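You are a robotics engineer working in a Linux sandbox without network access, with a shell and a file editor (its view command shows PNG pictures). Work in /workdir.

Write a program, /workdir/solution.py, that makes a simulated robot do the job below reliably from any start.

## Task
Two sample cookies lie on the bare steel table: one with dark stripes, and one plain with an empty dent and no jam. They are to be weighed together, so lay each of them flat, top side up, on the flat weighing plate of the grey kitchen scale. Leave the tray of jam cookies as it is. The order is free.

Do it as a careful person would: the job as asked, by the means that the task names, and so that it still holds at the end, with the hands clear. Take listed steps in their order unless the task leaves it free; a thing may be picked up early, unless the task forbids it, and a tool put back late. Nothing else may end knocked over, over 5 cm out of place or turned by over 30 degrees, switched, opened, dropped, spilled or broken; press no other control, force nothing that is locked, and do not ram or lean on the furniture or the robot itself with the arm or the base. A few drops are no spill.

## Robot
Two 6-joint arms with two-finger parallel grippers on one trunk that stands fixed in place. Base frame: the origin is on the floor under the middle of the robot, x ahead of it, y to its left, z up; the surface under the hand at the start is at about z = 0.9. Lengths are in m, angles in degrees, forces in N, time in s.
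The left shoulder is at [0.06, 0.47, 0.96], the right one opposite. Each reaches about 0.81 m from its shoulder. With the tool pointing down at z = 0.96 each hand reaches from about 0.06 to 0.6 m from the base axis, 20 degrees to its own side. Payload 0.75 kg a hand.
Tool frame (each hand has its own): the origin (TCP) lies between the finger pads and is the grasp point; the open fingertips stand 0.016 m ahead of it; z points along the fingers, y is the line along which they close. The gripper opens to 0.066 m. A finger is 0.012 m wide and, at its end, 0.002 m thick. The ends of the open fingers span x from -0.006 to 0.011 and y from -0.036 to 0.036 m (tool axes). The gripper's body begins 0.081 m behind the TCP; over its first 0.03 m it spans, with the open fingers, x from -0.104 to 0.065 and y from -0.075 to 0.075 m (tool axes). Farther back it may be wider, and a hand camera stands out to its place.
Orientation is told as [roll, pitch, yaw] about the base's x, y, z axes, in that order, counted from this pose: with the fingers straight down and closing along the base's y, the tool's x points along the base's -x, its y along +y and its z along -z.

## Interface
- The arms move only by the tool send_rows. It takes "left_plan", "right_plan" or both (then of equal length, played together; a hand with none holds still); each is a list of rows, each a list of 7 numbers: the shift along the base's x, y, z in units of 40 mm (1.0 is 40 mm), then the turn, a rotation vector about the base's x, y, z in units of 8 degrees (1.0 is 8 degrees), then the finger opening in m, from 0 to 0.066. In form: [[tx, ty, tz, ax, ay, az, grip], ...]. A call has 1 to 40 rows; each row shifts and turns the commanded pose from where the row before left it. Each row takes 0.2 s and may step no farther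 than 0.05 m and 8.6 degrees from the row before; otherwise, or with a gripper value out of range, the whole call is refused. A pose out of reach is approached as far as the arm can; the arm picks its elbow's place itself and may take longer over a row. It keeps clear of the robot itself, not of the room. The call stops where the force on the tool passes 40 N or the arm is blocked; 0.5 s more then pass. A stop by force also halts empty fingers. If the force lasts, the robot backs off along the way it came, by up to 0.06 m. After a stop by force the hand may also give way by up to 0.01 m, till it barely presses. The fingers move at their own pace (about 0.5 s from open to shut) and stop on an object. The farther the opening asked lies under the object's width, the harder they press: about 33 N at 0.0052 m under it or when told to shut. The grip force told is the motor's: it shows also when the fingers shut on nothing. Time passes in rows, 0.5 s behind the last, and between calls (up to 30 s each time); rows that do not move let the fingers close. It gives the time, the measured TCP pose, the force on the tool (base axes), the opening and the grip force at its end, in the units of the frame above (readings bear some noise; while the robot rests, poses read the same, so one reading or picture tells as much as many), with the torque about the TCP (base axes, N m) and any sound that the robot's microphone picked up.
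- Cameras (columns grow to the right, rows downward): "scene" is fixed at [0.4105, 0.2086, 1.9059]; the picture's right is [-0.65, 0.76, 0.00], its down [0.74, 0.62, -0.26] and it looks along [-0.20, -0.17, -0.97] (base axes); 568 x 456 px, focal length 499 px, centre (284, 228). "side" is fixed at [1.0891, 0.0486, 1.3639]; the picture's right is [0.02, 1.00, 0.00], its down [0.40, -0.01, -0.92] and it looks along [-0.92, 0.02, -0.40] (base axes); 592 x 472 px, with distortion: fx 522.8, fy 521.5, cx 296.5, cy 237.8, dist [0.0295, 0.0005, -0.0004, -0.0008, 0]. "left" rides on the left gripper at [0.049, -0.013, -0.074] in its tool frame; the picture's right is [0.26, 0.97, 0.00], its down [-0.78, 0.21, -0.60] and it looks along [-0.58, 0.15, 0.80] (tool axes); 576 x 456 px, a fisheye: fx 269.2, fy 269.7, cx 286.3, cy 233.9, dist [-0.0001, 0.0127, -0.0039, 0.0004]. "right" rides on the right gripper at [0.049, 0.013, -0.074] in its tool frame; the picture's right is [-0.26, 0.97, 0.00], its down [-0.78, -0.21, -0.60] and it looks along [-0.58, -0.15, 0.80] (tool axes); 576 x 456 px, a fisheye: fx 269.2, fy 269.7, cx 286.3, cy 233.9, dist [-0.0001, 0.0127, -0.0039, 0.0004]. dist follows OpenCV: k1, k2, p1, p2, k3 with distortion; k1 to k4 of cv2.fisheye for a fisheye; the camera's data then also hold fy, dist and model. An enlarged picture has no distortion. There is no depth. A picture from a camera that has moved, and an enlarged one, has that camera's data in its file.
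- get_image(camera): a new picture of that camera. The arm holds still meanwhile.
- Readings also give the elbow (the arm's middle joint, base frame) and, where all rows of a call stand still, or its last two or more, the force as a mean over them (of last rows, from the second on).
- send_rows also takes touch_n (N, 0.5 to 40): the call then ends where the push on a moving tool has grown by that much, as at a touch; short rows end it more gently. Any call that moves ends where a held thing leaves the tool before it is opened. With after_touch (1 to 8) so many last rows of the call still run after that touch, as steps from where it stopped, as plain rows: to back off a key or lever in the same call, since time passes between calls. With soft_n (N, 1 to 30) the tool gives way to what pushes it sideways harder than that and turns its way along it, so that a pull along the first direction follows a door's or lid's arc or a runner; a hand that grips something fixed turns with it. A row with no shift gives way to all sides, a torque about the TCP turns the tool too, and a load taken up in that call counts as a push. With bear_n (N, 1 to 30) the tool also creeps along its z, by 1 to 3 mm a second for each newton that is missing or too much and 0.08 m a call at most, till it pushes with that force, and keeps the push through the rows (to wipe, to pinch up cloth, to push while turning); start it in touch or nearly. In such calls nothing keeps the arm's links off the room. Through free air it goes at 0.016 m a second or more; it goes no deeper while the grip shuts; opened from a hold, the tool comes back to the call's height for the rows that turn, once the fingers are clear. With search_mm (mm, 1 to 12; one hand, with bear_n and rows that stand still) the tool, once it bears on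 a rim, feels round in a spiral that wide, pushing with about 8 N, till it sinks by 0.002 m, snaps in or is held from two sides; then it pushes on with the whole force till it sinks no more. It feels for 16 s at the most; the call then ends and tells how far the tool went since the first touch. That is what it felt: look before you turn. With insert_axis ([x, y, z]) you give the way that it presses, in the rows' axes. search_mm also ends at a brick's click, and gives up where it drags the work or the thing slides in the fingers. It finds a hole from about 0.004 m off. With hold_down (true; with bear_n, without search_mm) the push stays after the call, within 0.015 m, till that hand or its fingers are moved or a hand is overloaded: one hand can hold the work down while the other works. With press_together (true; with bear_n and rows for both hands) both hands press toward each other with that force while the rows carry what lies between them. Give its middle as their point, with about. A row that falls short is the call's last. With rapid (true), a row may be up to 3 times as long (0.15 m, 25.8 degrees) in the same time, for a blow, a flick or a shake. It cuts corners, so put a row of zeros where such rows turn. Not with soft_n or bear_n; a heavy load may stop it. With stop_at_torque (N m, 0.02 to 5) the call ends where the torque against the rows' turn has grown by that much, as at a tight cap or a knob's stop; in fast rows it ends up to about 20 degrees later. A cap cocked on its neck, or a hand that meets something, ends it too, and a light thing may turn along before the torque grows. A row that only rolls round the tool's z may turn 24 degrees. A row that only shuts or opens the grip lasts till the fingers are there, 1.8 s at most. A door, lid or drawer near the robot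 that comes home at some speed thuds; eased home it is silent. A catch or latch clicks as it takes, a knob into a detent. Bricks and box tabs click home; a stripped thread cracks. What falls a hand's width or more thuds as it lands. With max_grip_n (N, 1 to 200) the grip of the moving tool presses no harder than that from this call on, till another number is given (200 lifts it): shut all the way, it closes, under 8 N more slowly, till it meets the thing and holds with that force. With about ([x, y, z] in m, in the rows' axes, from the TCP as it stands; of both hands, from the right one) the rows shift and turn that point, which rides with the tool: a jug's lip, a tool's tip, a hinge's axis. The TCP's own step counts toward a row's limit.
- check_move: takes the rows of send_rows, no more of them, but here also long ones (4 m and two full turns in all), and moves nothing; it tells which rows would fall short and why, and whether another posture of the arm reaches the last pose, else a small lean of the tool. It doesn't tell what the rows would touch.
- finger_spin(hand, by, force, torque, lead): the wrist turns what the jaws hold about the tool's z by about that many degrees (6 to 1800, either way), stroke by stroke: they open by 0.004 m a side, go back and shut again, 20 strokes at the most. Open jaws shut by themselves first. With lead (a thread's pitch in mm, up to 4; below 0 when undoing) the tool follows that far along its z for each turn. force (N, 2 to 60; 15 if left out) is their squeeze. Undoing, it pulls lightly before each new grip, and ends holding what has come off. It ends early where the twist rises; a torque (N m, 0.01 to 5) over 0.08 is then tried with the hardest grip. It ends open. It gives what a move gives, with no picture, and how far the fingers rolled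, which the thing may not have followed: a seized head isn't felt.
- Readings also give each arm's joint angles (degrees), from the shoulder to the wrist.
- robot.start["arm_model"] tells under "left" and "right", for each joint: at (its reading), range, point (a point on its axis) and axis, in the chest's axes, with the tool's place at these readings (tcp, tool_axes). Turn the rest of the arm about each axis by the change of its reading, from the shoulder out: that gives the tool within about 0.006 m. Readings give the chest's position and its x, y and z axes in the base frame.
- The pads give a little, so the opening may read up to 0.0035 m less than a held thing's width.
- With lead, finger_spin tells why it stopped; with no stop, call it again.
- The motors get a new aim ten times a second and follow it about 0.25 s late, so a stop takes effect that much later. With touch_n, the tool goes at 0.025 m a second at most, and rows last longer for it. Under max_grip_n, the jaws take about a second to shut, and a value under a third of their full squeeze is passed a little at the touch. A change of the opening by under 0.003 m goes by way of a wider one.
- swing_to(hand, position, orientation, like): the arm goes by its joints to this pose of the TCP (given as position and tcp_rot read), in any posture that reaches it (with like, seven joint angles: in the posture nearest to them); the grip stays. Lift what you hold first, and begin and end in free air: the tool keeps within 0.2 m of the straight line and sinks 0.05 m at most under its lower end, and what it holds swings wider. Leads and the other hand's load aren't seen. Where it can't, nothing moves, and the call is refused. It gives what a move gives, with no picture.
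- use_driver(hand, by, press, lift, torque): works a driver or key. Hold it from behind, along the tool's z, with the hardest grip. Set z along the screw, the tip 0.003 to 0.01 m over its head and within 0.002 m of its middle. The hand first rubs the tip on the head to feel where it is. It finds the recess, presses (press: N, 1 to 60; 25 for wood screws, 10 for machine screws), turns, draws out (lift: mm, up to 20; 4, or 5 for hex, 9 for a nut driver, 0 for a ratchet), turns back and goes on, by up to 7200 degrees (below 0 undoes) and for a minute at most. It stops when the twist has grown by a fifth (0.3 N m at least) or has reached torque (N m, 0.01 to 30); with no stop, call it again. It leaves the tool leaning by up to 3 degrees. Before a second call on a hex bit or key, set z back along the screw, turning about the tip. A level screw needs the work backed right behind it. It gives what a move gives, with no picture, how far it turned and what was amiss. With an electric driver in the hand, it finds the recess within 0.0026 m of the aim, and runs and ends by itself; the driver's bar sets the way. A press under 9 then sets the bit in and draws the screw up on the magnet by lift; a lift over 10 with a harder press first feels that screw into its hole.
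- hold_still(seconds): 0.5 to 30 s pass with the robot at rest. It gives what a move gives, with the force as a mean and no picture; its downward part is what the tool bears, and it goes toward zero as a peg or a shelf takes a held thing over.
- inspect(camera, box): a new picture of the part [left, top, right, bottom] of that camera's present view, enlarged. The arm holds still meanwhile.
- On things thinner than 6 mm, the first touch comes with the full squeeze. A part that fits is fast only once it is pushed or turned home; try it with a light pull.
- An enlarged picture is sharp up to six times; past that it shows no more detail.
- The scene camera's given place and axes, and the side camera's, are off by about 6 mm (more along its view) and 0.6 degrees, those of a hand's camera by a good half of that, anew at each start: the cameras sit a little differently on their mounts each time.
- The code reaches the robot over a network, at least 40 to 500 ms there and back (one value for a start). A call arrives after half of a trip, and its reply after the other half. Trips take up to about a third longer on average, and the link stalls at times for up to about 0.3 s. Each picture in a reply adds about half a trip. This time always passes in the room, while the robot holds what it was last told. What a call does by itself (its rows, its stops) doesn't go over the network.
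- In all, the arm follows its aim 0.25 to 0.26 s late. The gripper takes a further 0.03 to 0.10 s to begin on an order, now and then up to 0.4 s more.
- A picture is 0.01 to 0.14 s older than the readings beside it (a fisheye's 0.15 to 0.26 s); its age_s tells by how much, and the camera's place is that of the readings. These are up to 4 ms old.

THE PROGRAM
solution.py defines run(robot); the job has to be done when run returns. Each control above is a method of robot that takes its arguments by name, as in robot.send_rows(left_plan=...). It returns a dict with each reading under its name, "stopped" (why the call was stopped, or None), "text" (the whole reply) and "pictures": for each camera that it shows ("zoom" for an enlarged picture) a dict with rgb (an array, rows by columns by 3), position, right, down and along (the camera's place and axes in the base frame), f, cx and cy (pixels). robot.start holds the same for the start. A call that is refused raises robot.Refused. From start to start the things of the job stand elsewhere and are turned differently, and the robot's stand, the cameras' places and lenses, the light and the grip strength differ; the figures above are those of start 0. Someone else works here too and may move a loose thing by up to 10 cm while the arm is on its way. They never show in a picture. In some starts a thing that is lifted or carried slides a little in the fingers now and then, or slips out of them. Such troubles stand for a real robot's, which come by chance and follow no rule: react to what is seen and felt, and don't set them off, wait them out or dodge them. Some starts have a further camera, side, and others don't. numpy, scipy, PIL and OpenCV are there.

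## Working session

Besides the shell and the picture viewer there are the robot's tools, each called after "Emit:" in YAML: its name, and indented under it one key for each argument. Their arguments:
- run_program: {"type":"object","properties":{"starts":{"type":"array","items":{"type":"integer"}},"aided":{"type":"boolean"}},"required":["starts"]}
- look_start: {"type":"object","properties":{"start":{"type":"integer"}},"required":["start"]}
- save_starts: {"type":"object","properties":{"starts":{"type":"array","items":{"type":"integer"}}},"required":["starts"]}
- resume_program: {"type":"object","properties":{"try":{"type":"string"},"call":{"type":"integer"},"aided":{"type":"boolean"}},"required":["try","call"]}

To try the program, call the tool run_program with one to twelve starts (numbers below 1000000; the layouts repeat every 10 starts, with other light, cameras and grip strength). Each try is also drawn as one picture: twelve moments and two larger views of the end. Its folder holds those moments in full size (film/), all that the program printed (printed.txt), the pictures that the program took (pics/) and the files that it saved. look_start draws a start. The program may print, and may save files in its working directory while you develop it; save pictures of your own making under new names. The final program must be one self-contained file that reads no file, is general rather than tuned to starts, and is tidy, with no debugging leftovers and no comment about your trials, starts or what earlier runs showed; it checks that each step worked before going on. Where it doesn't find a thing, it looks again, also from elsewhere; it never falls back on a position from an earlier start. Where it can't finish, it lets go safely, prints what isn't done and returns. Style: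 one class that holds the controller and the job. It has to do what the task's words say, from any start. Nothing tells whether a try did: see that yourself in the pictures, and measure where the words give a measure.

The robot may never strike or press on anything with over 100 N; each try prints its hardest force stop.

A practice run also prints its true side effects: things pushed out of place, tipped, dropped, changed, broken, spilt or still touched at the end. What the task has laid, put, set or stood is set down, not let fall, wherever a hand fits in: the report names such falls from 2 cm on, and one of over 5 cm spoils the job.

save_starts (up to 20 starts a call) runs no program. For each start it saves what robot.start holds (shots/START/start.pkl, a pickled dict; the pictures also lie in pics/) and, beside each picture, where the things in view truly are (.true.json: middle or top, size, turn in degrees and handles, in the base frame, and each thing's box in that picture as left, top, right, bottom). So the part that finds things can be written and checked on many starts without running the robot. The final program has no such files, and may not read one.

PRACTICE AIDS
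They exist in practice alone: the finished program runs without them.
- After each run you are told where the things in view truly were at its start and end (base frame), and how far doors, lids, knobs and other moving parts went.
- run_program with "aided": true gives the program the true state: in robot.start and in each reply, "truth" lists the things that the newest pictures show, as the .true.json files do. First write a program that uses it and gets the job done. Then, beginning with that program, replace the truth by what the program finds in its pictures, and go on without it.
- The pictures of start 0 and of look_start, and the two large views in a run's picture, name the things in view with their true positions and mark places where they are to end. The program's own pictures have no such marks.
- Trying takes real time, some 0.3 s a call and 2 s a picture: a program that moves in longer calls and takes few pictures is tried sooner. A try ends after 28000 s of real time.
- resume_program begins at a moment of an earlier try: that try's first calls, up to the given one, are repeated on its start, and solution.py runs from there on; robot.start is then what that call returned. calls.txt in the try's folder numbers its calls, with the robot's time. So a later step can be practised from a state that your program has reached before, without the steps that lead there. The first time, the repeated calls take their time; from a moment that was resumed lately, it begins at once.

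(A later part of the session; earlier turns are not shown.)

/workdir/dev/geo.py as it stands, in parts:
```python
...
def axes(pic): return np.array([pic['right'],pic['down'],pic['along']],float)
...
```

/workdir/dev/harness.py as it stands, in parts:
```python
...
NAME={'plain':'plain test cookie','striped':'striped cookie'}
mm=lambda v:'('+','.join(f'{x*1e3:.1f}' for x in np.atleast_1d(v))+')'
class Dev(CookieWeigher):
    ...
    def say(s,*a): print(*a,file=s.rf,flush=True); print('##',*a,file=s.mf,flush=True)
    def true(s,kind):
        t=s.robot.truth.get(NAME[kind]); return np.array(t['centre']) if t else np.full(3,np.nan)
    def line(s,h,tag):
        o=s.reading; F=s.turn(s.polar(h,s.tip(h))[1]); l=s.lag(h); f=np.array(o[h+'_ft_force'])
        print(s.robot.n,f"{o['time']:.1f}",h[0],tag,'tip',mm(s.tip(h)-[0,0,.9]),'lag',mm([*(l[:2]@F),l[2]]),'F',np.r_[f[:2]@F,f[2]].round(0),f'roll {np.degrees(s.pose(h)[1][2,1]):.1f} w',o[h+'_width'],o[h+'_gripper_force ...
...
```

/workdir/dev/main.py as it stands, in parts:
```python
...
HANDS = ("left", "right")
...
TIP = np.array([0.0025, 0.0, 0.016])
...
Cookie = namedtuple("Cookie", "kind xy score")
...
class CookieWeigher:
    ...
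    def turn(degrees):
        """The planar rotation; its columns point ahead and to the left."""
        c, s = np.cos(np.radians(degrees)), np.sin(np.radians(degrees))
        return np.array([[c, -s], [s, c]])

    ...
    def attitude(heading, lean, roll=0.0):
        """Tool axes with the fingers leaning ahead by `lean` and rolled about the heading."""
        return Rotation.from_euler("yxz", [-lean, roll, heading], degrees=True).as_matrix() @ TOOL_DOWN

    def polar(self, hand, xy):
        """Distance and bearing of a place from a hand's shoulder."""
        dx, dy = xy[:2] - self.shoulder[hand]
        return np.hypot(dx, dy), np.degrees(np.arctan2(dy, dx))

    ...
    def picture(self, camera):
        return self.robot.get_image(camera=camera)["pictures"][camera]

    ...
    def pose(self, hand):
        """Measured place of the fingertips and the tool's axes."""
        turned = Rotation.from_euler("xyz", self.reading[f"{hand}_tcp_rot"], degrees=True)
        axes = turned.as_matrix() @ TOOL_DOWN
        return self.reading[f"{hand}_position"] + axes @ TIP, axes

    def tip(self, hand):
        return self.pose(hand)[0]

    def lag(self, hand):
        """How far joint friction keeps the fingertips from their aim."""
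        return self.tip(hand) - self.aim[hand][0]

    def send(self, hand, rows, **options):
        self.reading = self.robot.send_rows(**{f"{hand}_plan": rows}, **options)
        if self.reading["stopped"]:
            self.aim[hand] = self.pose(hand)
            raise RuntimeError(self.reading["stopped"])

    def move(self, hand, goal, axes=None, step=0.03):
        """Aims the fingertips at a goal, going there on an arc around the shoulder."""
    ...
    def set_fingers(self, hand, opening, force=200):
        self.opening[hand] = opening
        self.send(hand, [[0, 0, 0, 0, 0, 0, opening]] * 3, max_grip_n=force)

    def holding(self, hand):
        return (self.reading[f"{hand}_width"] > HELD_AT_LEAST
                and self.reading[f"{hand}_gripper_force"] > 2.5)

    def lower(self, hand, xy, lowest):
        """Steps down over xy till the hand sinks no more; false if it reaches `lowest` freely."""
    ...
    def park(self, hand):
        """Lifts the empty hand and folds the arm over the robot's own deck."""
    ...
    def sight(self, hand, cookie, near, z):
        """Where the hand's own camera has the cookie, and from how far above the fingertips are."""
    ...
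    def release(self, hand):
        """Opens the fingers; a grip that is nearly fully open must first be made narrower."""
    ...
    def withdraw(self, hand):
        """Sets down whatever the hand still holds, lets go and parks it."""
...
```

```bash
cd /workdir && awk '/level left/{f=1} f' runs/014_start3/moves.txt | cut -c1-130 | sed -n '3,10p;14,22p;30,40p'; echo; awk '/level left/{f=1} f' runs/014_start6/moves.txt | cut -c1-130 | sed -n '4,9p'; python -c "
import pickle,numpy as np
for s,h,n in((3,'left','striped cookie'),(6,'right','plain test cookie')):
  L,_=pickle.load(open(f'runs/014_start{s}/log.pkl','rb'))
  print([(i,*np.round(np.array(l['truth'][n]['centre'][:2])*1e3).astype(int).tolist()) for i,l in enumerate(L) if l['cam']==h][:22])"
```

```text
321 461.3 l mv tip (359.7,322.5,69.0) lag (3.1,0.9,-1.0) F [14.  1. -0.] roll -4.4 w 0.055 0.1
322 462.5 l mv tip (366.7,319.8,43.7) lag (0.8,0.1,8.7) F [1. 1. 5.] roll -4.4 w 0.0629 0.0
## sight (365.0,318.0) (32.7)
324 464.0 l mv tip (326.5,333.4,40.3) lag (3.4,1.5,0.3) F [13.  1. -2.] roll -4.4 w 0.0629 0.1
325 465.5 l mv tip (323.5,333.8,12.3) lag (0.5,0.5,9.3) F [ 1. -0.  6.] roll -4.4 w 0.0629 0.1
326 467.6 l bear tip (323.7,333.6,4.8) lag (0.8,0.4,6.2) F [-0. -0.  8.] roll -4.4 w 0.0629 0.1
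## ERR (1, 14, 7) stopped in row 5 (left hand): the force on the tool passed i
328 471.1 l mv tip (321.5,334.9,93.9) lag (-2.8,-1.3,-6.1) F [ 3. -2. -8.] roll -4.5 w 0.0663 0.0 stops so far: 1, the hardest at 
## sight (365.0,319.0) (28.5)
334 478.9 l mv tip (326.6,332.0,38.0) lag (4.6,-0.5,-2.0) F [13.  0. -1.] roll -3.3 w 0.0631 0.0 stops so far: 1, the hardest at 4
335 480.4 l mv tip (323.3,333.8,8.2) lag (0.9,-0.4,5.2) F [-0. -0.  6.] roll -3.5 w 0.0631 0.1 stops so far: 1, the hardest at 40 
336 482.6 l bear tip (323.6,333.7,3.4) lag (1.1,-0.4,14.4) F [-3.  2. 18.] roll -3.4 w 0.0626 0.0 stops so far: 1, the hardest at 
337 485.3 l bear tip (368.7,318.7,3.8) lag (-4.1,-2.0,0.9) F [-12.  -0.   1.] roll -3.3 w 0.0629 0.1 stops so far: 1, the hardest 
338 487.0 l bear tip (370.6,318.0,3.7) lag (-2.1,-1.8,6.9) F [-9. -1.  9.] roll -3.4 w 0.0629 0.0 stops so far: 1, the hardest at 
339 491.6 l grip tip (371.1,313.9,3.4) lag (0.2,-5.2,6.6) F [-4. -4.  6.] roll -4.1 w 0.0001 5.3 stops so far: 1, the hardest at 4
340 493.3 l mv tip (369.0,315.6,27.8) lag (-2.7,0.6,-10.7) F [ 1.  1. -9.] roll -3.2 w 0.0001 5.8 stops so far: 1, the hardest at 
341 494.8 l mv tip (386.0,359.3,34.5) lag (0.1,-2.2,-3.9) F [11. -0. -4.] roll -3.5 w 0.0001 5.4 stops so far: 1, the hardest at 4
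## sight (409.0,298.0) (30.7)
351 507.5 l mv tip (448.9,284.6,40.6) lag (-2.6,-2.2,0.6) F [-13.  -1.  -3.] roll -3.6 w 0.0626 0.1 stops so far: 1, the hardest a
352 509.1 l mv tip (453.9,283.9,9.7) lag (2.2,-0.7,6.7) F [ 2. -1.  6.] roll -3.6 w 0.0626 0.1 stops so far: 1, the hardest at 40 
353 511.2 l bear tip (454.8,283.4,4.6) lag (3.1,-0.8,11.0) F [ 3.  0. 14.] roll -3.6 w 0.0627 0.2 stops so far: 1, the hardest at 
354 512.1 l mv tip (451.8,284.7,4.7) lag (-0.1,-0.8,-1.9) F [-3.  0. -4.] roll -3.6 w 0.0629 0.0 stops so far: 1, the hardest at 4
355 513.5 l mv tip (445.6,287.8,4.7) lag (2.8,-0.4,-4.7) F [15. -1. -4.] roll -3.5 w 0.0629 0.0 stops so far: 1, the hardest at 40
356 514.8 l mv tip (433.0,293.0,8.4) lag (2.0,0.7,-3.9) F [15.  2. -3.] roll -3.5 w 0.0629 0.1 stops so far: 1, the hardest at 40 
357 516.1 l mv tip (419.7,296.1,6.3) lag (0.8,0.5,-5.2) F [15.  1. -2.] roll -3.4 w 0.0628 0.2 stops so far: 1, the hardest at 40 
358 517.5 l mv tip (408.6,298.7,10.3) lag (2.3,-0.4,-2.5) F [15.  2. -3.] roll -3.5 w 0.0629 0.1 stops so far: 1, the hardest at 4
359 519.2 l bear tip (408.3,299.0,8.5) lag (1.9,-0.3,1.1) F [11.  1.  1.] roll -3.5 w 0.0629 0.5 stops so far: 1, the hardest at 4
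360 520.9 l grip tip (408.5,298.9,8.5) lag (2.1,-0.4,1.1) F [9. 1. 1.] roll -3.4 w 0.0596 6.1 stops so far: 1, the hardest at 40 N

407 586.0 l mv tip (296.5,284.5,45.2) lag (-0.3,-2.1,10.2) F [2. 1. 7.] roll -1.2 w 0.063 0.0 stops so far: 1, the hardest at 40 N
## sight (295.0,275.0) (34.2)
409 587.3 l mv tip (257.2,295.0,44.4) lag (2.5,-1.2,4.4) F [12.  1.  1.] roll -1.0 w 0.063 0.1 stops so far: 1, the hardest at 40 
410 588.7 l mv tip (254.6,296.5,13.6) lag (-0.4,-1.7,10.6) F [1. 2. 7.] roll -1.2 w 0.063 0.0 stops so far: 1, the hardest at 40 N
411 590.8 l bear tip (254.2,296.6,5.8) lag (-0.8,-1.9,6.2) F [2. 1. 8.] roll -1.2 w 0.063 0.1 stops so far: 1, the hardest at 40 N
## ERR (1, 14, 7) stopped in row 4 (left hand): the force on the tool passed i
[(41, 366, 320), (43, 366, 320), (44, 410, 297), (45, 410, 297), (46, 410, 297), (47, 383, 308), (48, 383, 308), (49, 432, 316), (50, 436, 314), (51, 436, 314), (52, 480, 295), (53, 480, 295), (54, 480, 295), (55, 439, 301), (56, 439, 300), (57, 439, 300), (58, 395, 317), (59, 395, 317), (60, 395, 317), (61, 427, 319), (62, 429, 317), (63, 429, 317)]
[(1, 347, -165), (3, 347, -165), (4, 450, -267), (5, 449, -267), (6, 449, -267), (7, 422, -290), (8, 422, -290), (9, 432, -267), (10, 434, -263), (11, 434, -263), (12, 458, -228), (13, 458, -228), (14, 458, -228), (15, 480, -188), (16, 480, -188), (17, 480, -188), (18, 480, -188), (19, 480, -188), (20, 480, -188), (21, 490, -193), (22, 490, -193), (23, 490, -193)]
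```

```bash
cd /workdir && python - <<'E'
import json,glob,collections
S=collections.Counter()
for f in glob.glob('shots/*/pics/*scene*.true.json')+glob.glob('shots/*/*scene*.true.json'):
    t=json.load(open(f)); t=t['things'] if isinstance(t,dict) else t
    for x in t:
        if 'cookie' in x['name'] and 'jam' not in x['name'] or 'turner' in x['name']: S[x['name'],str(x.get('size'))]+=1
print(S)
E
python - <<'E'
import pickle,sys,numpy as np,cv2
sys.path.insert(0,'/workdir/dev'); from geo import *
L,_=pickle.load(open('/workdir/runs/012_start1/log.pkl','rb'))
ims=[]
for i in (2,11,20,29,39,45,54,57):
    e=L[i]; n='plain test cookie' if e['cam']=='right' else 'striped cookie'; c=e['truth'][n]['centre']
    im=e['pic']['rgb'][110:330,170:410]; ims.append(cv2.resize(im,None,fx=1.6,fy=1.6,interpolation=cv2.INTER_CUBIC)); print(i,c,e['read'][e['cam']+'_width'])
cv2.imwrite('/workdir/dev/v_a3.png',np.vstack([np.hstack(ims[:4]),np.hstack(ims[4:])])[...,::-1])
E
```

```text
Counter({('striped cookie', '[0.072, 0.072, 0.02]'): 60, ('plain test cookie', '[0.072, 0.072, 0.02]'): 60})
2 [0.373, -0.236, 0.938] 0.0619
11 [0.388, -0.227, 0.935] 0.0618
20 [0.389, -0.227, 0.91] 0.0658
29 [0.379, -0.235, 0.91] 0.066
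39 [0.399, 0.243, 0.91] 0.066
45 [0.405, 0.241, 0.91] 0.066
54 [0.407, 0.239, 0.91] 0.0663
57 [0.404, 0.238, 0.91] 0.0658
```

View /workdir/dev/v_a3.png

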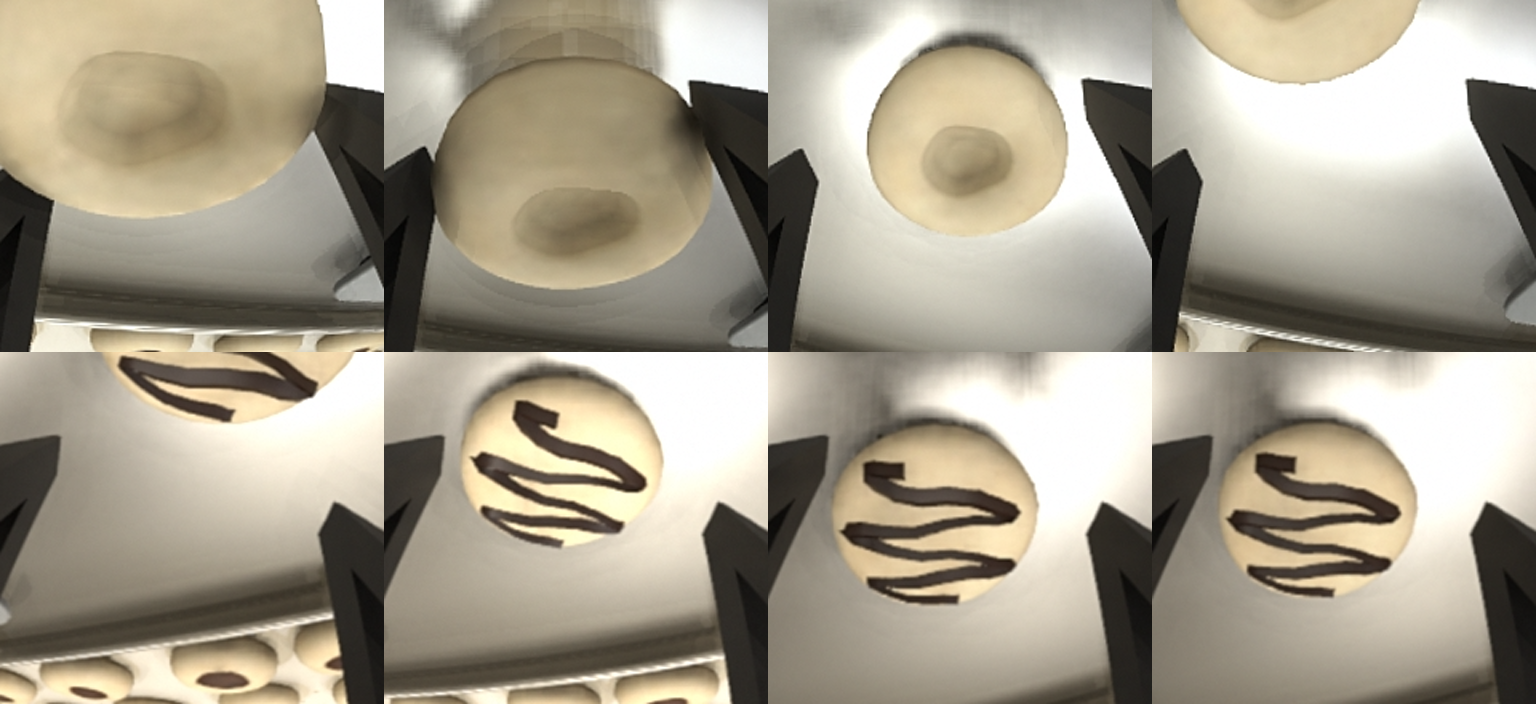

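```bash
cd /workdir && cat > dev/e5.py <<'E'

import json
def bear(d,h,force,n,axes=None):
    p,a0=d.aim[h]; axes=a0 if axes is None else axes
    spin=Rotation.from_matrix(axes@a0.T).as_rotvec(degrees=True); s=-(axes-a0)@TIP
    d.send(h,[np.r_[s/0.04,spin/8,d.opening[h]].tolist()]+[[0,0,0,0,0,0,d.opening[h]]]*n,bear_n=force,insert_axis=[0,0,-1])
    d.aim[h]=(np.r_[p[:2],d.tip(h)[2]-0.005-0.0003*d.reading[h+'_ft_force'][2]],axes); d.line(h,'bear')
def level(d,h,p,head,lean):
    roll=0; d.move(h,[*p,0.945],d.attitude(head,lean)); d.move(h,[*p,0.903],step=0.01); bear(d,h,5,4); out=''
    for step in (4,2,1,0.5):
        bear(d,h,9,5,axes=d.attitude(head,lean,roll))
        T=np.array(d.reading[h+'_ft_torque'][:2])@d.turn(head)[:,0]
        roll+=step*np.clip(T/0.4,-1,1)
    z=d.tip(h)[2]; bias=np.degrees(d.pose(h)[1][2,1]-d.aim[h][1][2,1])
    d.say('level',h,round(roll+bias,1),mm(z-.9)); d.move(h,[*p,0.95]); return roll+bias
def trial(d,h,kind,home,lroll,lean,op,gn,dz,rng):
    c=d.true(kind)[:2]; sense=1 if d.polar(h,c)[0]<d.polar(h,home)[0] else -1
    head=d.polar(h,c)[1]+12; ahead,left=d.turn(head).T; ax=d.attitude(head,lean,lroll)
    d.opening[h]=0.055; d.move(h,[*(c-0.01*ahead),0.96],ax); d.opening[h]=op
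    roll=2*lroll-np.degrees(d.pose(h)[1][2,1]); ax=d.attitude(head,lean,roll)
    d.move(h,[*c,0.935],ax)
    place,_=d.sight(h,Cookie(kind,c,1),c,0.911); place=place-left*np.radians(lroll)*0.03
    R=dict(h=h,sense=sense,lean=lean,op=op,gn=gn,yaw=(d.robot.truth[NAME[kind]]['yaw']-head)%360 if 'yaw' in d.robot.truth[NAME[kind]] else None); c0=d.true(kind)
    p=place-sense*0.05*ahead
    d.move(h,[*p,0.94]); d.move(h,[*p,0.903],step=0.01); d.lower(h,p,0.89); zt=d.tip(h)[2]
    for i in range(8):
        d.move(h,d.aim[h][0]+[0,0,0.01 if i==0 else 0.003])
        if d.tip(h)[2]>zt+0.0007: break
    for b in (0.044,0.037,0.03,0.022,0.014,0.006,-0.002): d.move(h,[*(place-sense*b*ahead),zt+dz]-d.lag(h),step=0.005)
    o=d.reading; R.update(z=(d.tip(h)[2]-zt)*1e3,w0=o[h+'_width'],g0=o[h+'_gripper_force'],Fz=o[h+'_ft_force'][2],roll=np.degrees(d.pose(h)[1][2,1])-lroll); tt=o['time']
    if gn>0: d.set_fingers(h,0.0,gn)
    else: d.set_fingers(h,op+gn*1e-3,200)
    o=d.reading; R.update(w1=o[h+'_width'],g1=o[h+'_gripper_force'],dt=o['time']-tt); t0=d.tip(h); res='MISS'
    if d.holding(h):
      try:
        d.move(h,t0+[0,0,0.03],step=0.01); d.move(h,t0+[*(0.03*left),0.03],step=0.015)
        head=d.polar(h,home)[1]-12
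        d.move(h,[*(home+(rng.choice([-0.02,0.02])-sense*0.015)*ahead),t0[2]+0.03],d.attitude(head,lean,roll),step=0.015)
        d.picture(h); t=d.robot.truth[NAME[kind]]; off=np.array(t['centre'])-d.tip(h); R.update(off=[*(off[:2]@d.turn(head)*1e3),off[2]*1e3],tilt=t['tilt'],w2=d.reading[h+'_width'],pic=len(d.robot.log)-1)
        res='LOST'
        if d.holding(h): d.move(h,[*d.aim[h][0][:2],t0[2]-0.007],step=0.01); res='ok'
      except RuntimeError as e: res='LOST'
    d.release(h); d.move(h,d.aim[h][0]+[*(-sense*0.012*ahead),0.06],step=0.01); d.picture(h)
    R['res']=res; d.say(json.dumps(R))
def run(robot):
    d=Dev(robot); rng=np.random.default_rng(int(robot.start['left_position'][0]*1e4)); errs=0
    try:
        for h in HANDS: d.park(h)
        d.picture('scene')
        for h,kind,home in (('left','striped',[0.43,0.32]),('right','plain',[0.43,-0.30])):
            c=d.true(kind)[:2]; d.move(h,[*c,0.96],d.attitude(d.polar(h,c)[1],10)); d.picture(h); d.picture(h)
            c=d.true(kind)[:2]; lp=c+[0,0.1*np.sign(c[1])]
            roll=level(d,h,lp,d.polar(h,lp)[1],12)
            for i in range(N):
                a=pick(rng)
                try: trial(d,h,kind,np.array(home),roll,*a,rng)
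                except RuntimeError as e:
                    d.say('ERR',a,str(e)[:60]); d.withdraw(h); d.picture('scene'); errs+=1
                    if errs>8: return
            d.park(h)
    finally: pickle.dump((d.robot.log,d.ev),open('log.pkl','wb'))
N=24
def pick(r): return int(r.choice([4,16])),float(r.choice([0.063,0.066])),int(r.choice([6,15,200,-4])),float(r.choice([0.001,0.0025,0.004]))
E
python -c "
import json;t=json.load(open('/workdir/shots/0/pics/000_scene.true.json'));t=t['things'] if isinstance(t,dict) else t;print(t[0])"
cat dev/main.py dev/harness.py dev/e5.py > solution.py
```

```text
{'name': 'striped cookie', 'centre': [0.332, 0.397, 0.91], 'size': [0.072, 0.072, 0.02], 'yaw': -45.0, 'tilt': 0, 'foot_top_z': [0.9, 0.92], 'box': [373, 378, 410, 417]}
```

Emit:
run_program:
  starts: [3,13,23]
  aided: true

```text
start 3: the program ran to its end; ended at 1515 s after 1320 calls; force stops 0; side effects: none; picture: runs/015_start3/film.png
truly, at the start (base frame, m): striped cookie middle [0.366, 0.32, 0.91], turned 134.0 degrees; kitchen scale pan top [0.458, 0.0, 0.918], turned -90.0 degrees; plain test cookie middle [0.405, -0.325, 0.91], turned 167.0 degrees; kitchen scale tare button middle [0.354, -0.055, 0.919], slid to -0.0 (shut 0.0, open 0.002); kitchen scale middle [0.44, 0.0, 0.909], turned -90.0 degrees; jam cookie middle [0.648, -0.159, 0.913], turned -45.0 degrees; jam cookie middle [0.658, -0.059, 0.913], turned -63.0 degrees; jam cookie middle [0.66, -0.267, 0.913], turned 56.0 degrees; jam cookie middle [0.654, 0.048, 0.913], turned -115.0 degrees; jam cookie middle [0.658, 0.159, 0.913], turned 128.0 degrees; jam cookie middle [0.66, 0.245, 0.912], turned 18.0 degrees
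truly, at the end (base frame, m): striped cookie middle [0.411, 0.337, 0.91], turned -172.0 degrees; kitchen scale pan top [0.458, 0.0, 0.918], turned -90.0 degrees; plain test cookie middle [0.421, -0.299, 0.91], turned -130.0 degrees; kitchen scale tare button middle [0.354, -0.055, 0.919], slid to -0.0 (shut 0.0, open 0.002); kitchen scale middle [0.44, 0.0, 0.909], turned -90.0 degrees
truly, parts that move: kitchen scale tare button slides from 0 (shut) to 2 (open) mm: -0 at the start, -0 to -0 on the way, -0 at the end

start 13: the program ran to its end; ended at 1338 s after 1304 calls; force stops 0; side effects: none; picture: runs/015_start13/film.png
truly, at the start (base frame, m): striped cookie middle [0.366, 0.32, 0.91], turned 134.0 degrees; kitchen scale pan top [0.458, 0.0, 0.918], turned -90.0 degrees; plain test cookie middle [0.405, -0.325, 0.91], turned 167.0 degrees; kitchen scale tare button middle [0.354, -0.055, 0.919], slid to -0.0 (shut 0.0, open 0.002); kitchen scale middle [0.44, 0.0, 0.909], turned -90.0 degrees; jam cookie middle [0.654, 0.048, 0.913], turned -115.0 degrees; jam cookie middle [0.658, 0.159, 0.913], turned 128.0 degrees; jam cookie middle [0.648, -0.159, 0.913], turned -45.0 degrees; jam cookie middle [0.66, 0.245, 0.912], turned 18.0 degrees; jam cookie middle [0.658, -0.059, 0.913], turned -63.0 degrees
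truly, at the end (base frame, m): striped cookie middle [0.438, 0.337, 0.91], turned -102.0 degrees; kitchen scale pan top [0.458, 0.0, 0.918], turned -90.0 degrees; plain test cookie middle [0.448, -0.314, 0.91], turned 164.0 degrees; kitchen scale tare button middle [0.354, -0.055, 0.919], slid to -0.0 (shut 0.0, open 0.002); kitchen scale middle [0.44, 0.0, 0.909], turned -90.0 degrees
truly, parts that move: kitchen scale tare button slides from 0 (shut) to 2 (open) mm: -0 at the start, -0 to -0 on the way, -0 at the end

start 23: the program ran to its end; ended at 1565 s after 1322 calls; force stops 0; side effects: none; picture: runs/015_start23/film.png
truly, at the start (base frame, m): striped cookie middle [0.366, 0.32, 0.91], turned 134.0 degrees; kitchen scale pan top [0.458, 0.0, 0.918], turned -90.0 degrees; plain test cookie middle [0.405, -0.325, 0.91], turned 167.0 degrees; kitchen scale tare button middle [0.354, -0.055, 0.919], slid to -0.0 (shut 0.0, open 0.002); kitchen scale middle [0.44, 0.0, 0.909], turned -90.0 degrees; jam cookie middle [0.658, 0.159, 0.913], turned 128.0 degrees; jam cookie middle [0.66, 0.245, 0.912], turned 18.0 degrees; jam cookie middle [0.654, 0.048, 0.913], turned -115.0 degrees; jam cookie middle [0.648, -0.159, 0.913], turned -45.0 degrees; jam cookie middle [0.658, -0.059, 0.913], turned -63.0 degrees; jam cookie middle [0.66, -0.267, 0.913], turned 56.0 degrees
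truly, at the end (base frame, m): striped cookie middle [0.418, 0.318, 0.91], turned 164.0 degrees; kitchen scale pan top [0.458, 0.0, 0.918], turned -90.0 degrees; plain test cookie middle [0.432, -0.315, 0.91], turned -169.0 degrees; kitchen scale tare button middle [0.354, -0.055, 0.919], slid to -0.0 (shut 0.0, open 0.002); kitchen scale middle [0.44, 0.0, 0.909], turned -90.0 degrees
truly, parts that move: kitchen scale tare button slides from 0 (shut) to 2 (open) mm: -0 at the start, -0 to -0 on the way, -0 at the end
```

```bash
cd /workdir && cat > dev/st5.py <<'E'
import sys,glob,json,collections,numpy as np
R=[]
for run in sys.argv[1:]:
  for f in sorted(glob.glob(f'runs/{run}_*/res.txt')):
    e=[]
    for l in open(f):
        if l[0]=='{': R.append(dict(json.loads(l),s=f.split('/')[1][9:]))
        else: e.append(l.strip()[:62])
    print(f,e)
for r in R: r['sh']=r['s']+r['h'][0]; r['zb']=int(np.clip(r['z']//1.5,0,4)); r['sl']=(r['sense'],r['lean']); r['yb']=(r['h'][0],int(r['yaw']%180//45))
for k in('sh','sl','op','gn','zb','yb'):
    G=collections.defaultdict(collections.Counter)
    for r in R: G[r[k]][r['res']]+=1
    print(k,' '.join(f"{v}:{c['ok']}/{c['LOST']}L/{c['MISS']}M" for v,c in sorted(G.items())))
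E
python dev/st5.py 015
```

```text
runs/015_start13/res.txt ['level left -4.1 (3.0)', 'ERR (16, 0.063, -4, 0.0025) stopped in row 1 (left hand): the ', 'level right -1.6 (1.8)', 'ERR (16, 0.063, 15, 0.004) stopped in row 3 (right hand): the ', 'ERR (16, 0.063, 15, 0.004) stopped in row 1 (right hand): the ']
runs/015_start23/res.txt ['level left -4.2 (2.7)', 'level right -2.0 (2.0)', 'ERR (4, 0.066, -4, 0.001) stopped in row 3 (right hand): the h']
runs/015_start3/res.txt ['level left -4.2 (3.1)', 'level right -1.6 (2.1)']
sh 13l:10/6L/7M 13r:9/4L/9M 23l:7/7L/10M 23r:9/4L/10M 3l:10/0L/14M 3r:9/2L/13M
sl (-1, 4):10/4L/13M (-1, 16):16/12L/11M (1, 4):12/1L/17M (1, 16):16/6L/22M
op 0.063:16/8L/42M 0.066:38/15L/21M
gn -4:11/6L/27M 6:14/11L/8M 15:14/3L/11M 200:15/3L/17M
zb 0:17/8L/18M 1:20/6L/19M 2:14/5L/17M 3:3/4L/9M
yb ('l', 0):7/0L/6M ('l', 1):3/7L/10M ('l', 2):8/1L/6M ('l', 3):9/5L/9M ('r', 0):4/4L/4M ('r', 1):6/3L/14M ('r', 2):11/2L/9M ('r', 3):6/1L/5M
```

```bash
cd /workdir && cat >> dev/st5.py <<'E'
if __name__=='__main__':
  G=collections.defaultdict(list)
  for r in R: G[r['op'],r['gn'],r['sense']].append(r)
  for k,v in sorted(G.items()):
    print(k,' '.join(f"L{r['lean']}z{r['z']:.0f}:"+({'ok':'','LOST':'LOST','MISS':'M'}[r['res']])+(f"{r['w1']*1e3:.1f}" if r['res']!='MISS' else '')+(f"/{r['off'][0]:.0f}" if r['res']=='ok' else '') for r in sorted(v,key=lambda r:(r['lean'],r['z']))))
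E
python dev/st5.py 015 | tail -16
```

```text
(0.063, -4, -1) L4z0:M L4z0:LOST60.2 L4z5:M L16z1:LOST61.4 L16z2:61.9/-21 L16z3:M L16z3:LOST60.4 L16z4:LOST60.2
(0.063, -4, 1) L4z0:59.0/19 L4z0:M L4z1:M L4z1:M L4z3:M L4z3:M L16z-0:M L16z1:60.3/16 L16z1:M L16z1:M L16z2:M L16z2:60.6/17 L16z3:M L16z3:M L16z5:M
(0.063, 6, -1) L4z2:M L4z3:M L4z4:62.2/-20 L4z6:M L16z2:M L16z3:61.9/-22
(0.063, 6, 1) L4z0:LOST62.3 L4z1:62.5/20 L4z3:M L16z0:LOST58.5 L16z1:M L16z2:61.3/17 L16z2:62.0/17 L16z4:M
(0.063, 15, -1) L4z3:M L4z3:M L16z1:M L16z3:M L16z4:M L16z5:LOST61.6
(0.063, 15, 1) L4z1:M L16z1:M L16z1:61.6/14 L16z1:61.6/15 L16z3:M L16z4:LOST54.9
(0.063, 200, -1) L4z1:60.1/-25 L4z2:M L4z4:M L16z1:M L16z4:M
(0.063, 200, 1) L4z1:59.1/19 L4z2:M L4z2:M L4z3:54.9/24 L4z4:M L4z4:M L4z5:M L16z1:M L16z1:59.3/18 L16z2:M L16z3:53.2/24 L16z5:M
(0.066, -4, -1) L4z0:64.8/-16 L4z0:64.6/-15 L4z0:M L4z3:64.6/-15 L4z5:LOST62.9 L4z5:M L16z0:M L16z1:M L16z2:64.0/-19 L16z2:LOST63.4 L16z3:63.2/-19 L16z3:64.6/-16 L16z4:64.1/-17 L16z5:M
(0.066, -4, 1) L4z2:M L4z5:M L16z1:M L16z1:M L16z3:M L16z4:M L16z4:M
(0.066, 6, -1) L4z2:65.0/-16 L16z2:65.1/-17 L16z2:LOST65.2 L16z2:64.6/-17 L16z2:LOST64.7 L16z3:LOST63.1 L16z3:LOST62.0 L16z4:58.3/-26 L16z4:62.2/-21 L16z5:LOST65.1 L16z5:64.7/-18
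(0.066, 6, 1) L4z4:M L16z1:LOST59.8 L16z1:LOST64.3 L16z2:LOST65.4 L16z2:58.7/22 L16z2:63.1/17 L16z3:56.9/22 L16z5:LOST61.5
(0.066, 15, -1) L4z0:62.4/-19 L4z3:59.3/-22 L4z4:LOST59.3 L16z1:59.0/-24 L16z2:64.7/-16 L16z2:64.5/-18
(0.066, 15, 1) L4z1:63.6/20 L4z1:64.7/15 L4z2:65.1/13 L4z3:M L4z4:64.8/12 L4z5:M L4z5:60.1/18 L16z2:M L16z2:60.2/16 L16z4:63.0/14
(0.066, 200, -1) L4z0:LOST64.2 L4z0:61.1/-19 L4z2:M L4z4:M L4z4:59.5/-21 L16z1:LOST60.2 L16z2:LOST55.1 L16z4:59.7/-22 L16z4:M L16z5:53.2/-29
(0.066, 200, 1) L4z1:64.3/14 L4z2:64.2/13 L4z3:63.8/14 L16z1:50.3/27 L16z2:M L16z2:58.3/25 L16z3:56.2/21 L16z4:M
```

```bash
cd /workdir && python - <<'E'
s=open('dev/e5.py').read()
s=s.replace("    if gn>0: d.set_fingers(h,0.0,gn)\n","    d.picture(h); c1=d.true(kind); F=d.turn(head); R.update(pre=len(d.robot.log)-1,moved=((c1-c0)[:2]@F*1e3).tolist(),rel=((c1-d.tip(h))[:2]@F*1e3).tolist(),perr=((place-c0[:2])@F*1e3).tolist(),dyaw=(d.robot.truth[NAME[kind]]['yaw']-head-R['yaw']+180)%360-180)\n    if gn>0: d.set_fingers(h,0.0,gn)\n")
s=s.replace("N=24","N=16").replace("float(r.choice([0.063,0.066])),int(r.choice([6,15,200,-4])),float(r.choice([0.001,0.0025,0.004]))","0.066,15,0.002")
open('dev/e5.py','w').write(s)
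E
cat dev/main.py dev/harness.py dev/e5.py > solution.py
```

```text
(no output)
```

Emit:
run_program:
  starts: [3]
  aided: true

```text
start 3: the program ran to its end; ended at 1156 s after 1017 calls; force stops 0; side effects: none; picture: runs/016_start3/film.png
truly, at the start (base frame, m): striped cookie middle [0.366, 0.32, 0.91], turned 134.0 degrees; kitchen scale pan top [0.458, 0.0, 0.918], turned -90.0 degrees; plain test cookie middle [0.405, -0.325, 0.91], turned 167.0 degrees; kitchen scale tare button middle [0.354, -0.055, 0.919], slid to -0.0 (shut 0.0, open 0.002); kitchen scale middle [0.44, 0.0, 0.909], turned -90.0 degrees; jam cookie middle [0.648, -0.159, 0.913], turned -45.0 degrees; jam cookie middle [0.658, -0.059, 0.913], turned -63.0 degrees; jam cookie middle [0.66, -0.267, 0.913], turned 56.0 degrees; jam cookie middle [0.654, 0.048, 0.913], turned -115.0 degrees; jam cookie middle [0.658, 0.159, 0.913], turned 128.0 degrees; jam cookie middle [0.66, 0.245, 0.912], turned 18.0 degrees
truly, at the end (base frame, m): striped cookie middle [0.448, 0.329, 0.91], turned -131.0 degrees; kitchen scale pan top [0.458, 0.0, 0.918], turned -90.0 degrees; plain test cookie middle [0.404, -0.308, 0.91], turned -30.0 degrees; kitchen scale tare button middle [0.354, -0.055, 0.919], slid to -0.0 (shut 0.0, open 0.002); kitchen scale middle [0.44, 0.0, 0.909], turned -90.0 degrees
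truly, parts that move: kitchen scale tare button slides from 0 (shut) to 2 (open) mm: -0 at the start, -0 to -0 on the way, -0 at the end
```

```bash
cd /workdir && cat > dev/st6.py <<'E'
import json,sys,pickle,cv2,numpy as np
run=sys.argv[1]
R=[json.loads(l) for l in open(f'runs/{run}/res.txt') if l[0]=='{']
L,_=pickle.load(open(f'runs/{run}/log.pkl','rb')); ims=[]
f=lambda v:'('+','.join(f'{x:.0f}' for x in v)+')'
for r in sorted(R,key=lambda r:(r['h'],r['sense'],r['lean'],r['w1'])):
    print(r['h'][0],r['sense'],'L',r['lean'],f"z{r['z']:.1f} perr{f(r['perr'])} moved{f(r['moved'])} dyaw{r['dyaw']:.0f} rel{f(r['rel'])} yaw{r['yaw']+r['dyaw']:.0f} w{r['w1']*1e3:.1f}",r['res'],f(r.get('off',[])))
    if r['sense']>0 and len(ims)<12:
        im=cv2.resize(L[r['pre']]['pic']['rgb'][130:310,180:400],None,fx=1.6,fy=1.6,interpolation=cv2.INTER_CUBIC); cv2.putText(im,f"{r['h'][0]} L{r['lean']} {r['w1']*1e3:.0f}",(3,20),0,.7,(255,0,0),2); ims.append(im)
while len(ims)%4: ims.append(ims[0]*0)
cv2.imwrite('dev/v_a4.png',np.vstack([np.hstack(ims[i:i+4]) for i in range(0,len(ims),4)])[...,::-1])
E
python dev/st6.py 016_start3
```

```text
l -1 L 4 z3.3 perr(-1,0) moved(-18,4) dyaw-10 rel(-15,4) yaw7 w61.9 ok (-19,4,5)
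l -1 L 4 z2.4 perr(-1,0) moved(-17,3) dyaw0 rel(-14,2) yaw262 w64.6 ok (-15,2,5)
l -1 L 4 z1.8 perr(-1,1) moved(-17,5) dyaw-5 rel(-14,4) yaw46 w64.8 ok (-16,4,6)
l -1 L 16 z2.4 perr(-1,2) moved(-23,3) dyaw-9 rel(-19,2) yaw326 w59.6 ok (-23,1,3)
l -1 L 16 z3.4 perr(-0,3) moved(-21,5) dyaw-13 rel(-17,2) yaw98 w60.4 ok (-23,2,1)
l -1 L 16 z2.4 perr(0,2) moved(-18,3) dyaw-10 rel(-17,1) yaw140 w62.5 ok (-20,1,2)
l 1 L 4 z1.0 perr(0,1) moved(19,4) dyaw11 rel(17,3) yaw73 w64.2 ok (16,4,6)
l 1 L 4 z1.8 perr(-0,-1) moved(17,0) dyaw-4 rel(17,1) yaw282 w65.0 ok (15,3,5)
l 1 L 16 z1.3 perr(-1,2) moved(20,1) dyaw2 rel(19,-1) yaw335 w0.0 MISS ()
l 1 L 16 z3.2 perr(-1,1) moved(22,0) dyaw3 rel(20,-1) yaw244 w0.1 MISS ()
l 1 L 16 z2.8 perr(0,1) moved(18,1) dyaw10 rel(16,0) yaw30 w57.8 ok (22,-1,1)
l 1 L 16 z1.7 perr(0,1) moved(17,2) dyaw8 rel(15,-0) yaw346 w59.5 ok (17,1,2)
l 1 L 16 z2.0 perr(-1,1) moved(15,0) dyaw7 rel(14,-0) yaw301 w60.2 ok (17,-1,2)
l 1 L 16 z2.1 perr(-0,2) moved(18,3) dyaw9 rel(14,0) yaw77 w60.7 ok (16,-0,2)
l 1 L 16 z1.7 perr(-1,1) moved(16,3) dyaw10 rel(15,2) yaw168 w61.1 ok (16,0,2)
l 1 L 16 z1.1 perr(-1,1) moved(14,1) dyaw5 rel(13,0) yaw262 w64.5 ok (12,1,2)
r -1 L 4 z2.5 perr(-2,3) moved(-23,4) dyaw-12 rel(-18,1) yaw190 w59.5 ok (-22,-1,7)
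r -1 L 4 z2.6 perr(-2,3) moved(-23,4) dyaw-12 rel(-18,1) yaw10 w59.6 ok (-23,-1,7)
r -1 L 4 z2.6 perr(-2,3) moved(-21,5) dyaw-14 rel(-18,1) yaw99 w60.4 ok (-20,-0,6)
r -1 L 4 z2.3 perr(-3,4) moved(-22,5) dyaw-14 rel(-18,1) yaw54 w60.4 ok (-21,1,7)
r -1 L 16 z2.7 perr(-3,5) moved(-26,5) dyaw-12 rel(-19,0) yaw55 w58.8 ok (-24,-2,4)
r -1 L 16 z2.3 perr(-3,3) moved(-25,4) dyaw-12 rel(-20,1) yaw280 w59.4 ok (-23,-2,3)
r -1 L 16 z1.8 perr(-4,4) moved(-25,3) dyaw-11 rel(-20,-0) yaw236 w59.6 ok (-22,-1,4)
r -1 L 16 z1.8 perr(-4,4) moved(-26,4) dyaw-12 rel(-19,0) yaw11 w59.7 ok (-23,-2,5)
r -1 L 16 z2.1 perr(-3,4) moved(-23,4) dyaw-13 rel(-19,0) yaw324 w60.5 ok (-23,-1,5)
r -1 L 16 z2.5 perr(-4,4) moved(-25,5) dyaw-11 rel(-18,1) yaw324 w60.8 ok (-22,-1,3)
r -1 L 16 z2.1 perr(-4,4) moved(-24,4) dyaw-11 rel(-18,0) yaw98 w61.4 ok (-21,-2,5)
r -1 L 16 z2.5 perr(-3,3) moved(-23,3) dyaw-9 rel(-18,0) yaw140 w63.4 ok (-19,-0,4)
r 1 L 4 z2.1 perr(-3,2) moved(14,3) dyaw7 rel(14,1) yaw165 w60.1 ok (18,-1,6)
r 1 L 16 z2.1 perr(-4,4) moved(13,4) dyaw8 rel(14,-1) yaw119 w55.4 ok (23,-2,5)
r 1 L 16 z2.3 perr(-3,3) moved(13,3) dyaw7 rel(14,-0) yaw346 w56.5 ok (20,-3,4)
r 1 L 16 z2.4 perr(-3,3) moved(10,3) dyaw3 rel(12,-1) yaw135 w63.1 ok (12,-3,4)
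```

View /workdir/dev/v_a4.png

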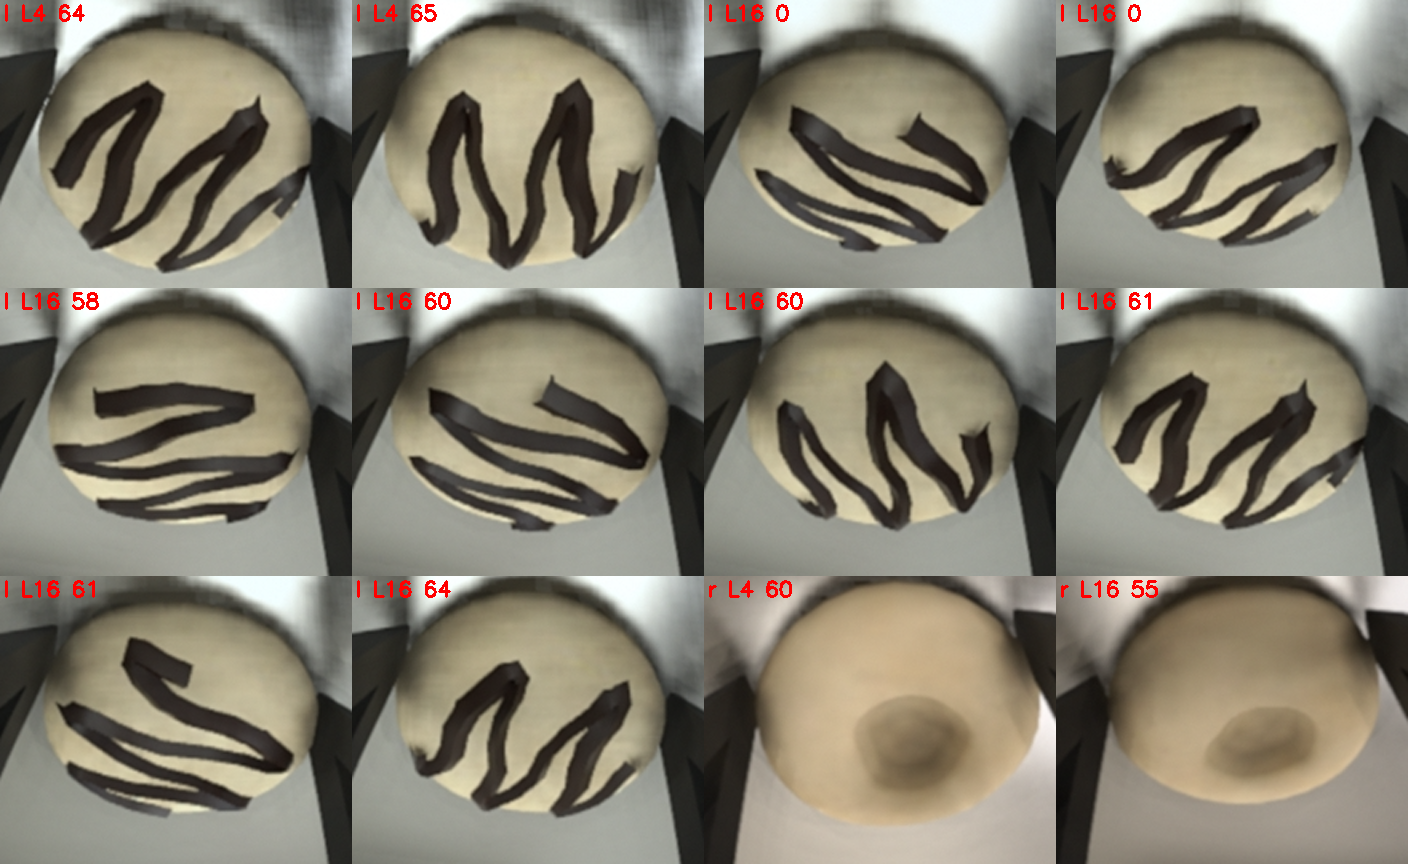

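```bash
cd /workdir && python - <<'E'
import re,glob,collections
out=collections.Counter()
for f in glob.glob('runs/01[56]_*/moves.txt'):
    seq=[];prev=None
    for l in open(f):
        m=re.search(r' (mv|grip) .* w (\S+) (\S+)',l)
        if not m: continue
        v=(round(float(m[2])*1e3,1),round(float(m[3])))
        if m[1]=='grip': seq.append(v)
        else:
            if seq and prev[1]>3 and prev[0]>63.0: print(f[5:16],prev,seq,end=' | ')
            seq=[];prev=v
E
echo; grep -B16 '"MISS"' runs/016_start3/moves.txt | grep -v '##' | cut -c1-110 | sed -n '8,14p;25,30p'
```

```text
016_start3/ (64.1, 15) [(66.0, 0)] | 016_start3/ (64.8, 15) [(65.9, 0)] | 016_start3/ (64.8, 16) [(66.2, 0)] | 016_start3/ (64.3, 17) [(66.1, 0)] | 016_start3/ (64.6, 15) [(65.9, 0)] | 016_start3/ (63.1, 12) [(66.1, 0)] | 015_start23 (63.9, 14) [(65.9, 0)] | 015_start23 (64.5, 14) [(66.1, 0)] | 015_start23 (63.1, 9) [(66.0, 0)] | 015_start23 (63.4, 14) [(66.0, 0)] | 015_start23 (64.8, 14) [(66.0, 0)] | 015_start23 (64.2, 30) [(65.8, 0)] | 015_start23 (64.2, 14) [(65.8, 0)] | 015_start23 (64.6, 5) [(65.7, 0)] | 015_start23 (63.9, 30) [(65.9, 0)] | 015_start13 (64.2, 16) [(66.2, 0)] | 015_start13 (64.8, 18) [(66.1, 0)] | 015_start13 (64.5, 16) [(66.2, 0)] | 015_start3/ (64.6, 19) [(66.1, 0)] | 015_start3/ (64.1, 14) [(66.0, 0)] | 015_start3/ (65.0, 16) [(66.1, 0)] | 015_start3/ (64.6, 19) [(66.0, 0)] | 015_start3/ (64.9, 5) [(65.9, 0)] | 015_start3/ (64.6, 6) [(64.8, 6), (64.0, 23), (66.0, 0)] | 
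296 339.9 l mv tip (369.5,327.6,5.0) lag (-7.6,0.7,8.0) F [-11.  -1.   1.] roll -4.2 w 0.0661 0.1
297 341.2 l mv tip (380.1,326.1,5.8) lag (-6.6,1.0,8.5) F [-12.  -1.  -1.] roll -4.3 w 0.0661 0.0
298 342.4 l mv tip (386.9,324.9,4.6) lag (-6.7,1.2,7.7) F [-12.  -1.  -1.] roll -4.3 w 0.0661 0.0
299 343.5 l mv tip (394.8,324.2,5.1) lag (-7.1,2.3,7.5) F [-11.  -1.  -2.] roll -4.3 w 0.0661 0.0
300 344.6 l mv tip (403.4,321.3,6.3) lag (-6.3,2.5,8.5) F [-12.  -1.  -3.] roll -4.3 w 0.0661 0.1
301 345.8 l mv tip (410.3,319.9,4.6) lag (-6.4,2.4,7.8) F [-13.  -0.  -1.] roll -4.3 w 0.0661 0.0
303 350.7 l grip tip (411.6,319.9,4.8) lag (-5.2,3.0,8.0) F [-7. -0. -0.] roll -4.2 w 0.0 18.3
451 514.4 l mv tip (365.4,330.3,5.3) lag (-9.5,0.7,10.1) F [-11.  -1.   1.] roll -4.6 w 0.0662 0.1
452 515.5 l mv tip (376.0,326.8,7.2) lag (-7.1,0.2,11.4) F [-12.  -1.  -2.] roll -4.7 w 0.0662 0.0
453 516.7 l mv tip (380.5,326.9,5.2) lag (-8.5,-0.1,10.7) F [-12.  -1.   0.] roll -4.7 w 0.0662 0.0
454 517.8 l mv tip (389.9,324.8,5.5) lag (-8.2,-0.2,10.2) F [-12.  -2.  -2.] roll -4.7 w 0.0662 0.0
455 519.0 l mv tip (398.0,323.1,5.5) lag (-7.7,-0.4,9.8) F [-13.  -1.  -2.] roll -4.7 w 0.0662 0.0
456 520.1 l mv tip (406.2,321.8,7.1) lag (-6.9,-0.1,11.0) F [-12.  -1.  -2.] roll -4.7 w 0.0662 0.1
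```

```bash
cd /workdir && python - <<'E'
s=open('dev/e5.py').read()
a=s.index("    d.picture(h); c1=d.true(kind)"); b=s.index("    o=d.reading; R.update(w1=")
s=s[:a]+'''    R['ws']=[]
    for i in range(4):
        d.set_fingers(h,0.054,5); R['ws'].append(round(d.reading[h+'_width']*1e3,1))
        if d.reading[h+'_width']>0.0635 or i==3: break
        d.set_fingers(h,0.066); d.move(h,[*(d.tip(h)[:2]+sense*0.009*ahead),zt+dz]-d.lag(h),step=0.002)
    R['z']=(d.tip(h)[2]-zt)*1e3
    d.set_fingers(h,0.0,gn)
'''+s[b:]
s=s.replace("0.066,15,0.002","0.066,int(r.choice([12,20,200])),0.002").replace("N=16","N=14").replace("r.choice([4,16])","r.choice([6,16])")
open('dev/e6.py','w').write(s)
E
cat dev/main.py dev/harness.py dev/e6.py > solution.py
cat > dev/st7.py <<'E'
from st5 import *
G=collections.defaultdict(list)
for r in R: G[r['sh']].append(r)
for k,v in G.items():
    print(k,' '.join(f"[{'+-'[r['sense']<0]}L{r['lean']}F{r['gn']} "+','.join(f'{w:.0f}' for w in r['ws'])+f">{r['w1']*1e3:.0f}"+(f">{r['w2']*1e3:.0f}" if abs(r.get('w2',r['w1'])-r['w1'])>.001 else '')+(f" t{r['tilt']}" if r.get('tilt',0)>4 else '')+('' if r['res']=='ok' else f" {r['res']} z{r['z']:.0f}")+']' for r in v))
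E
```

```text
(no output)
```

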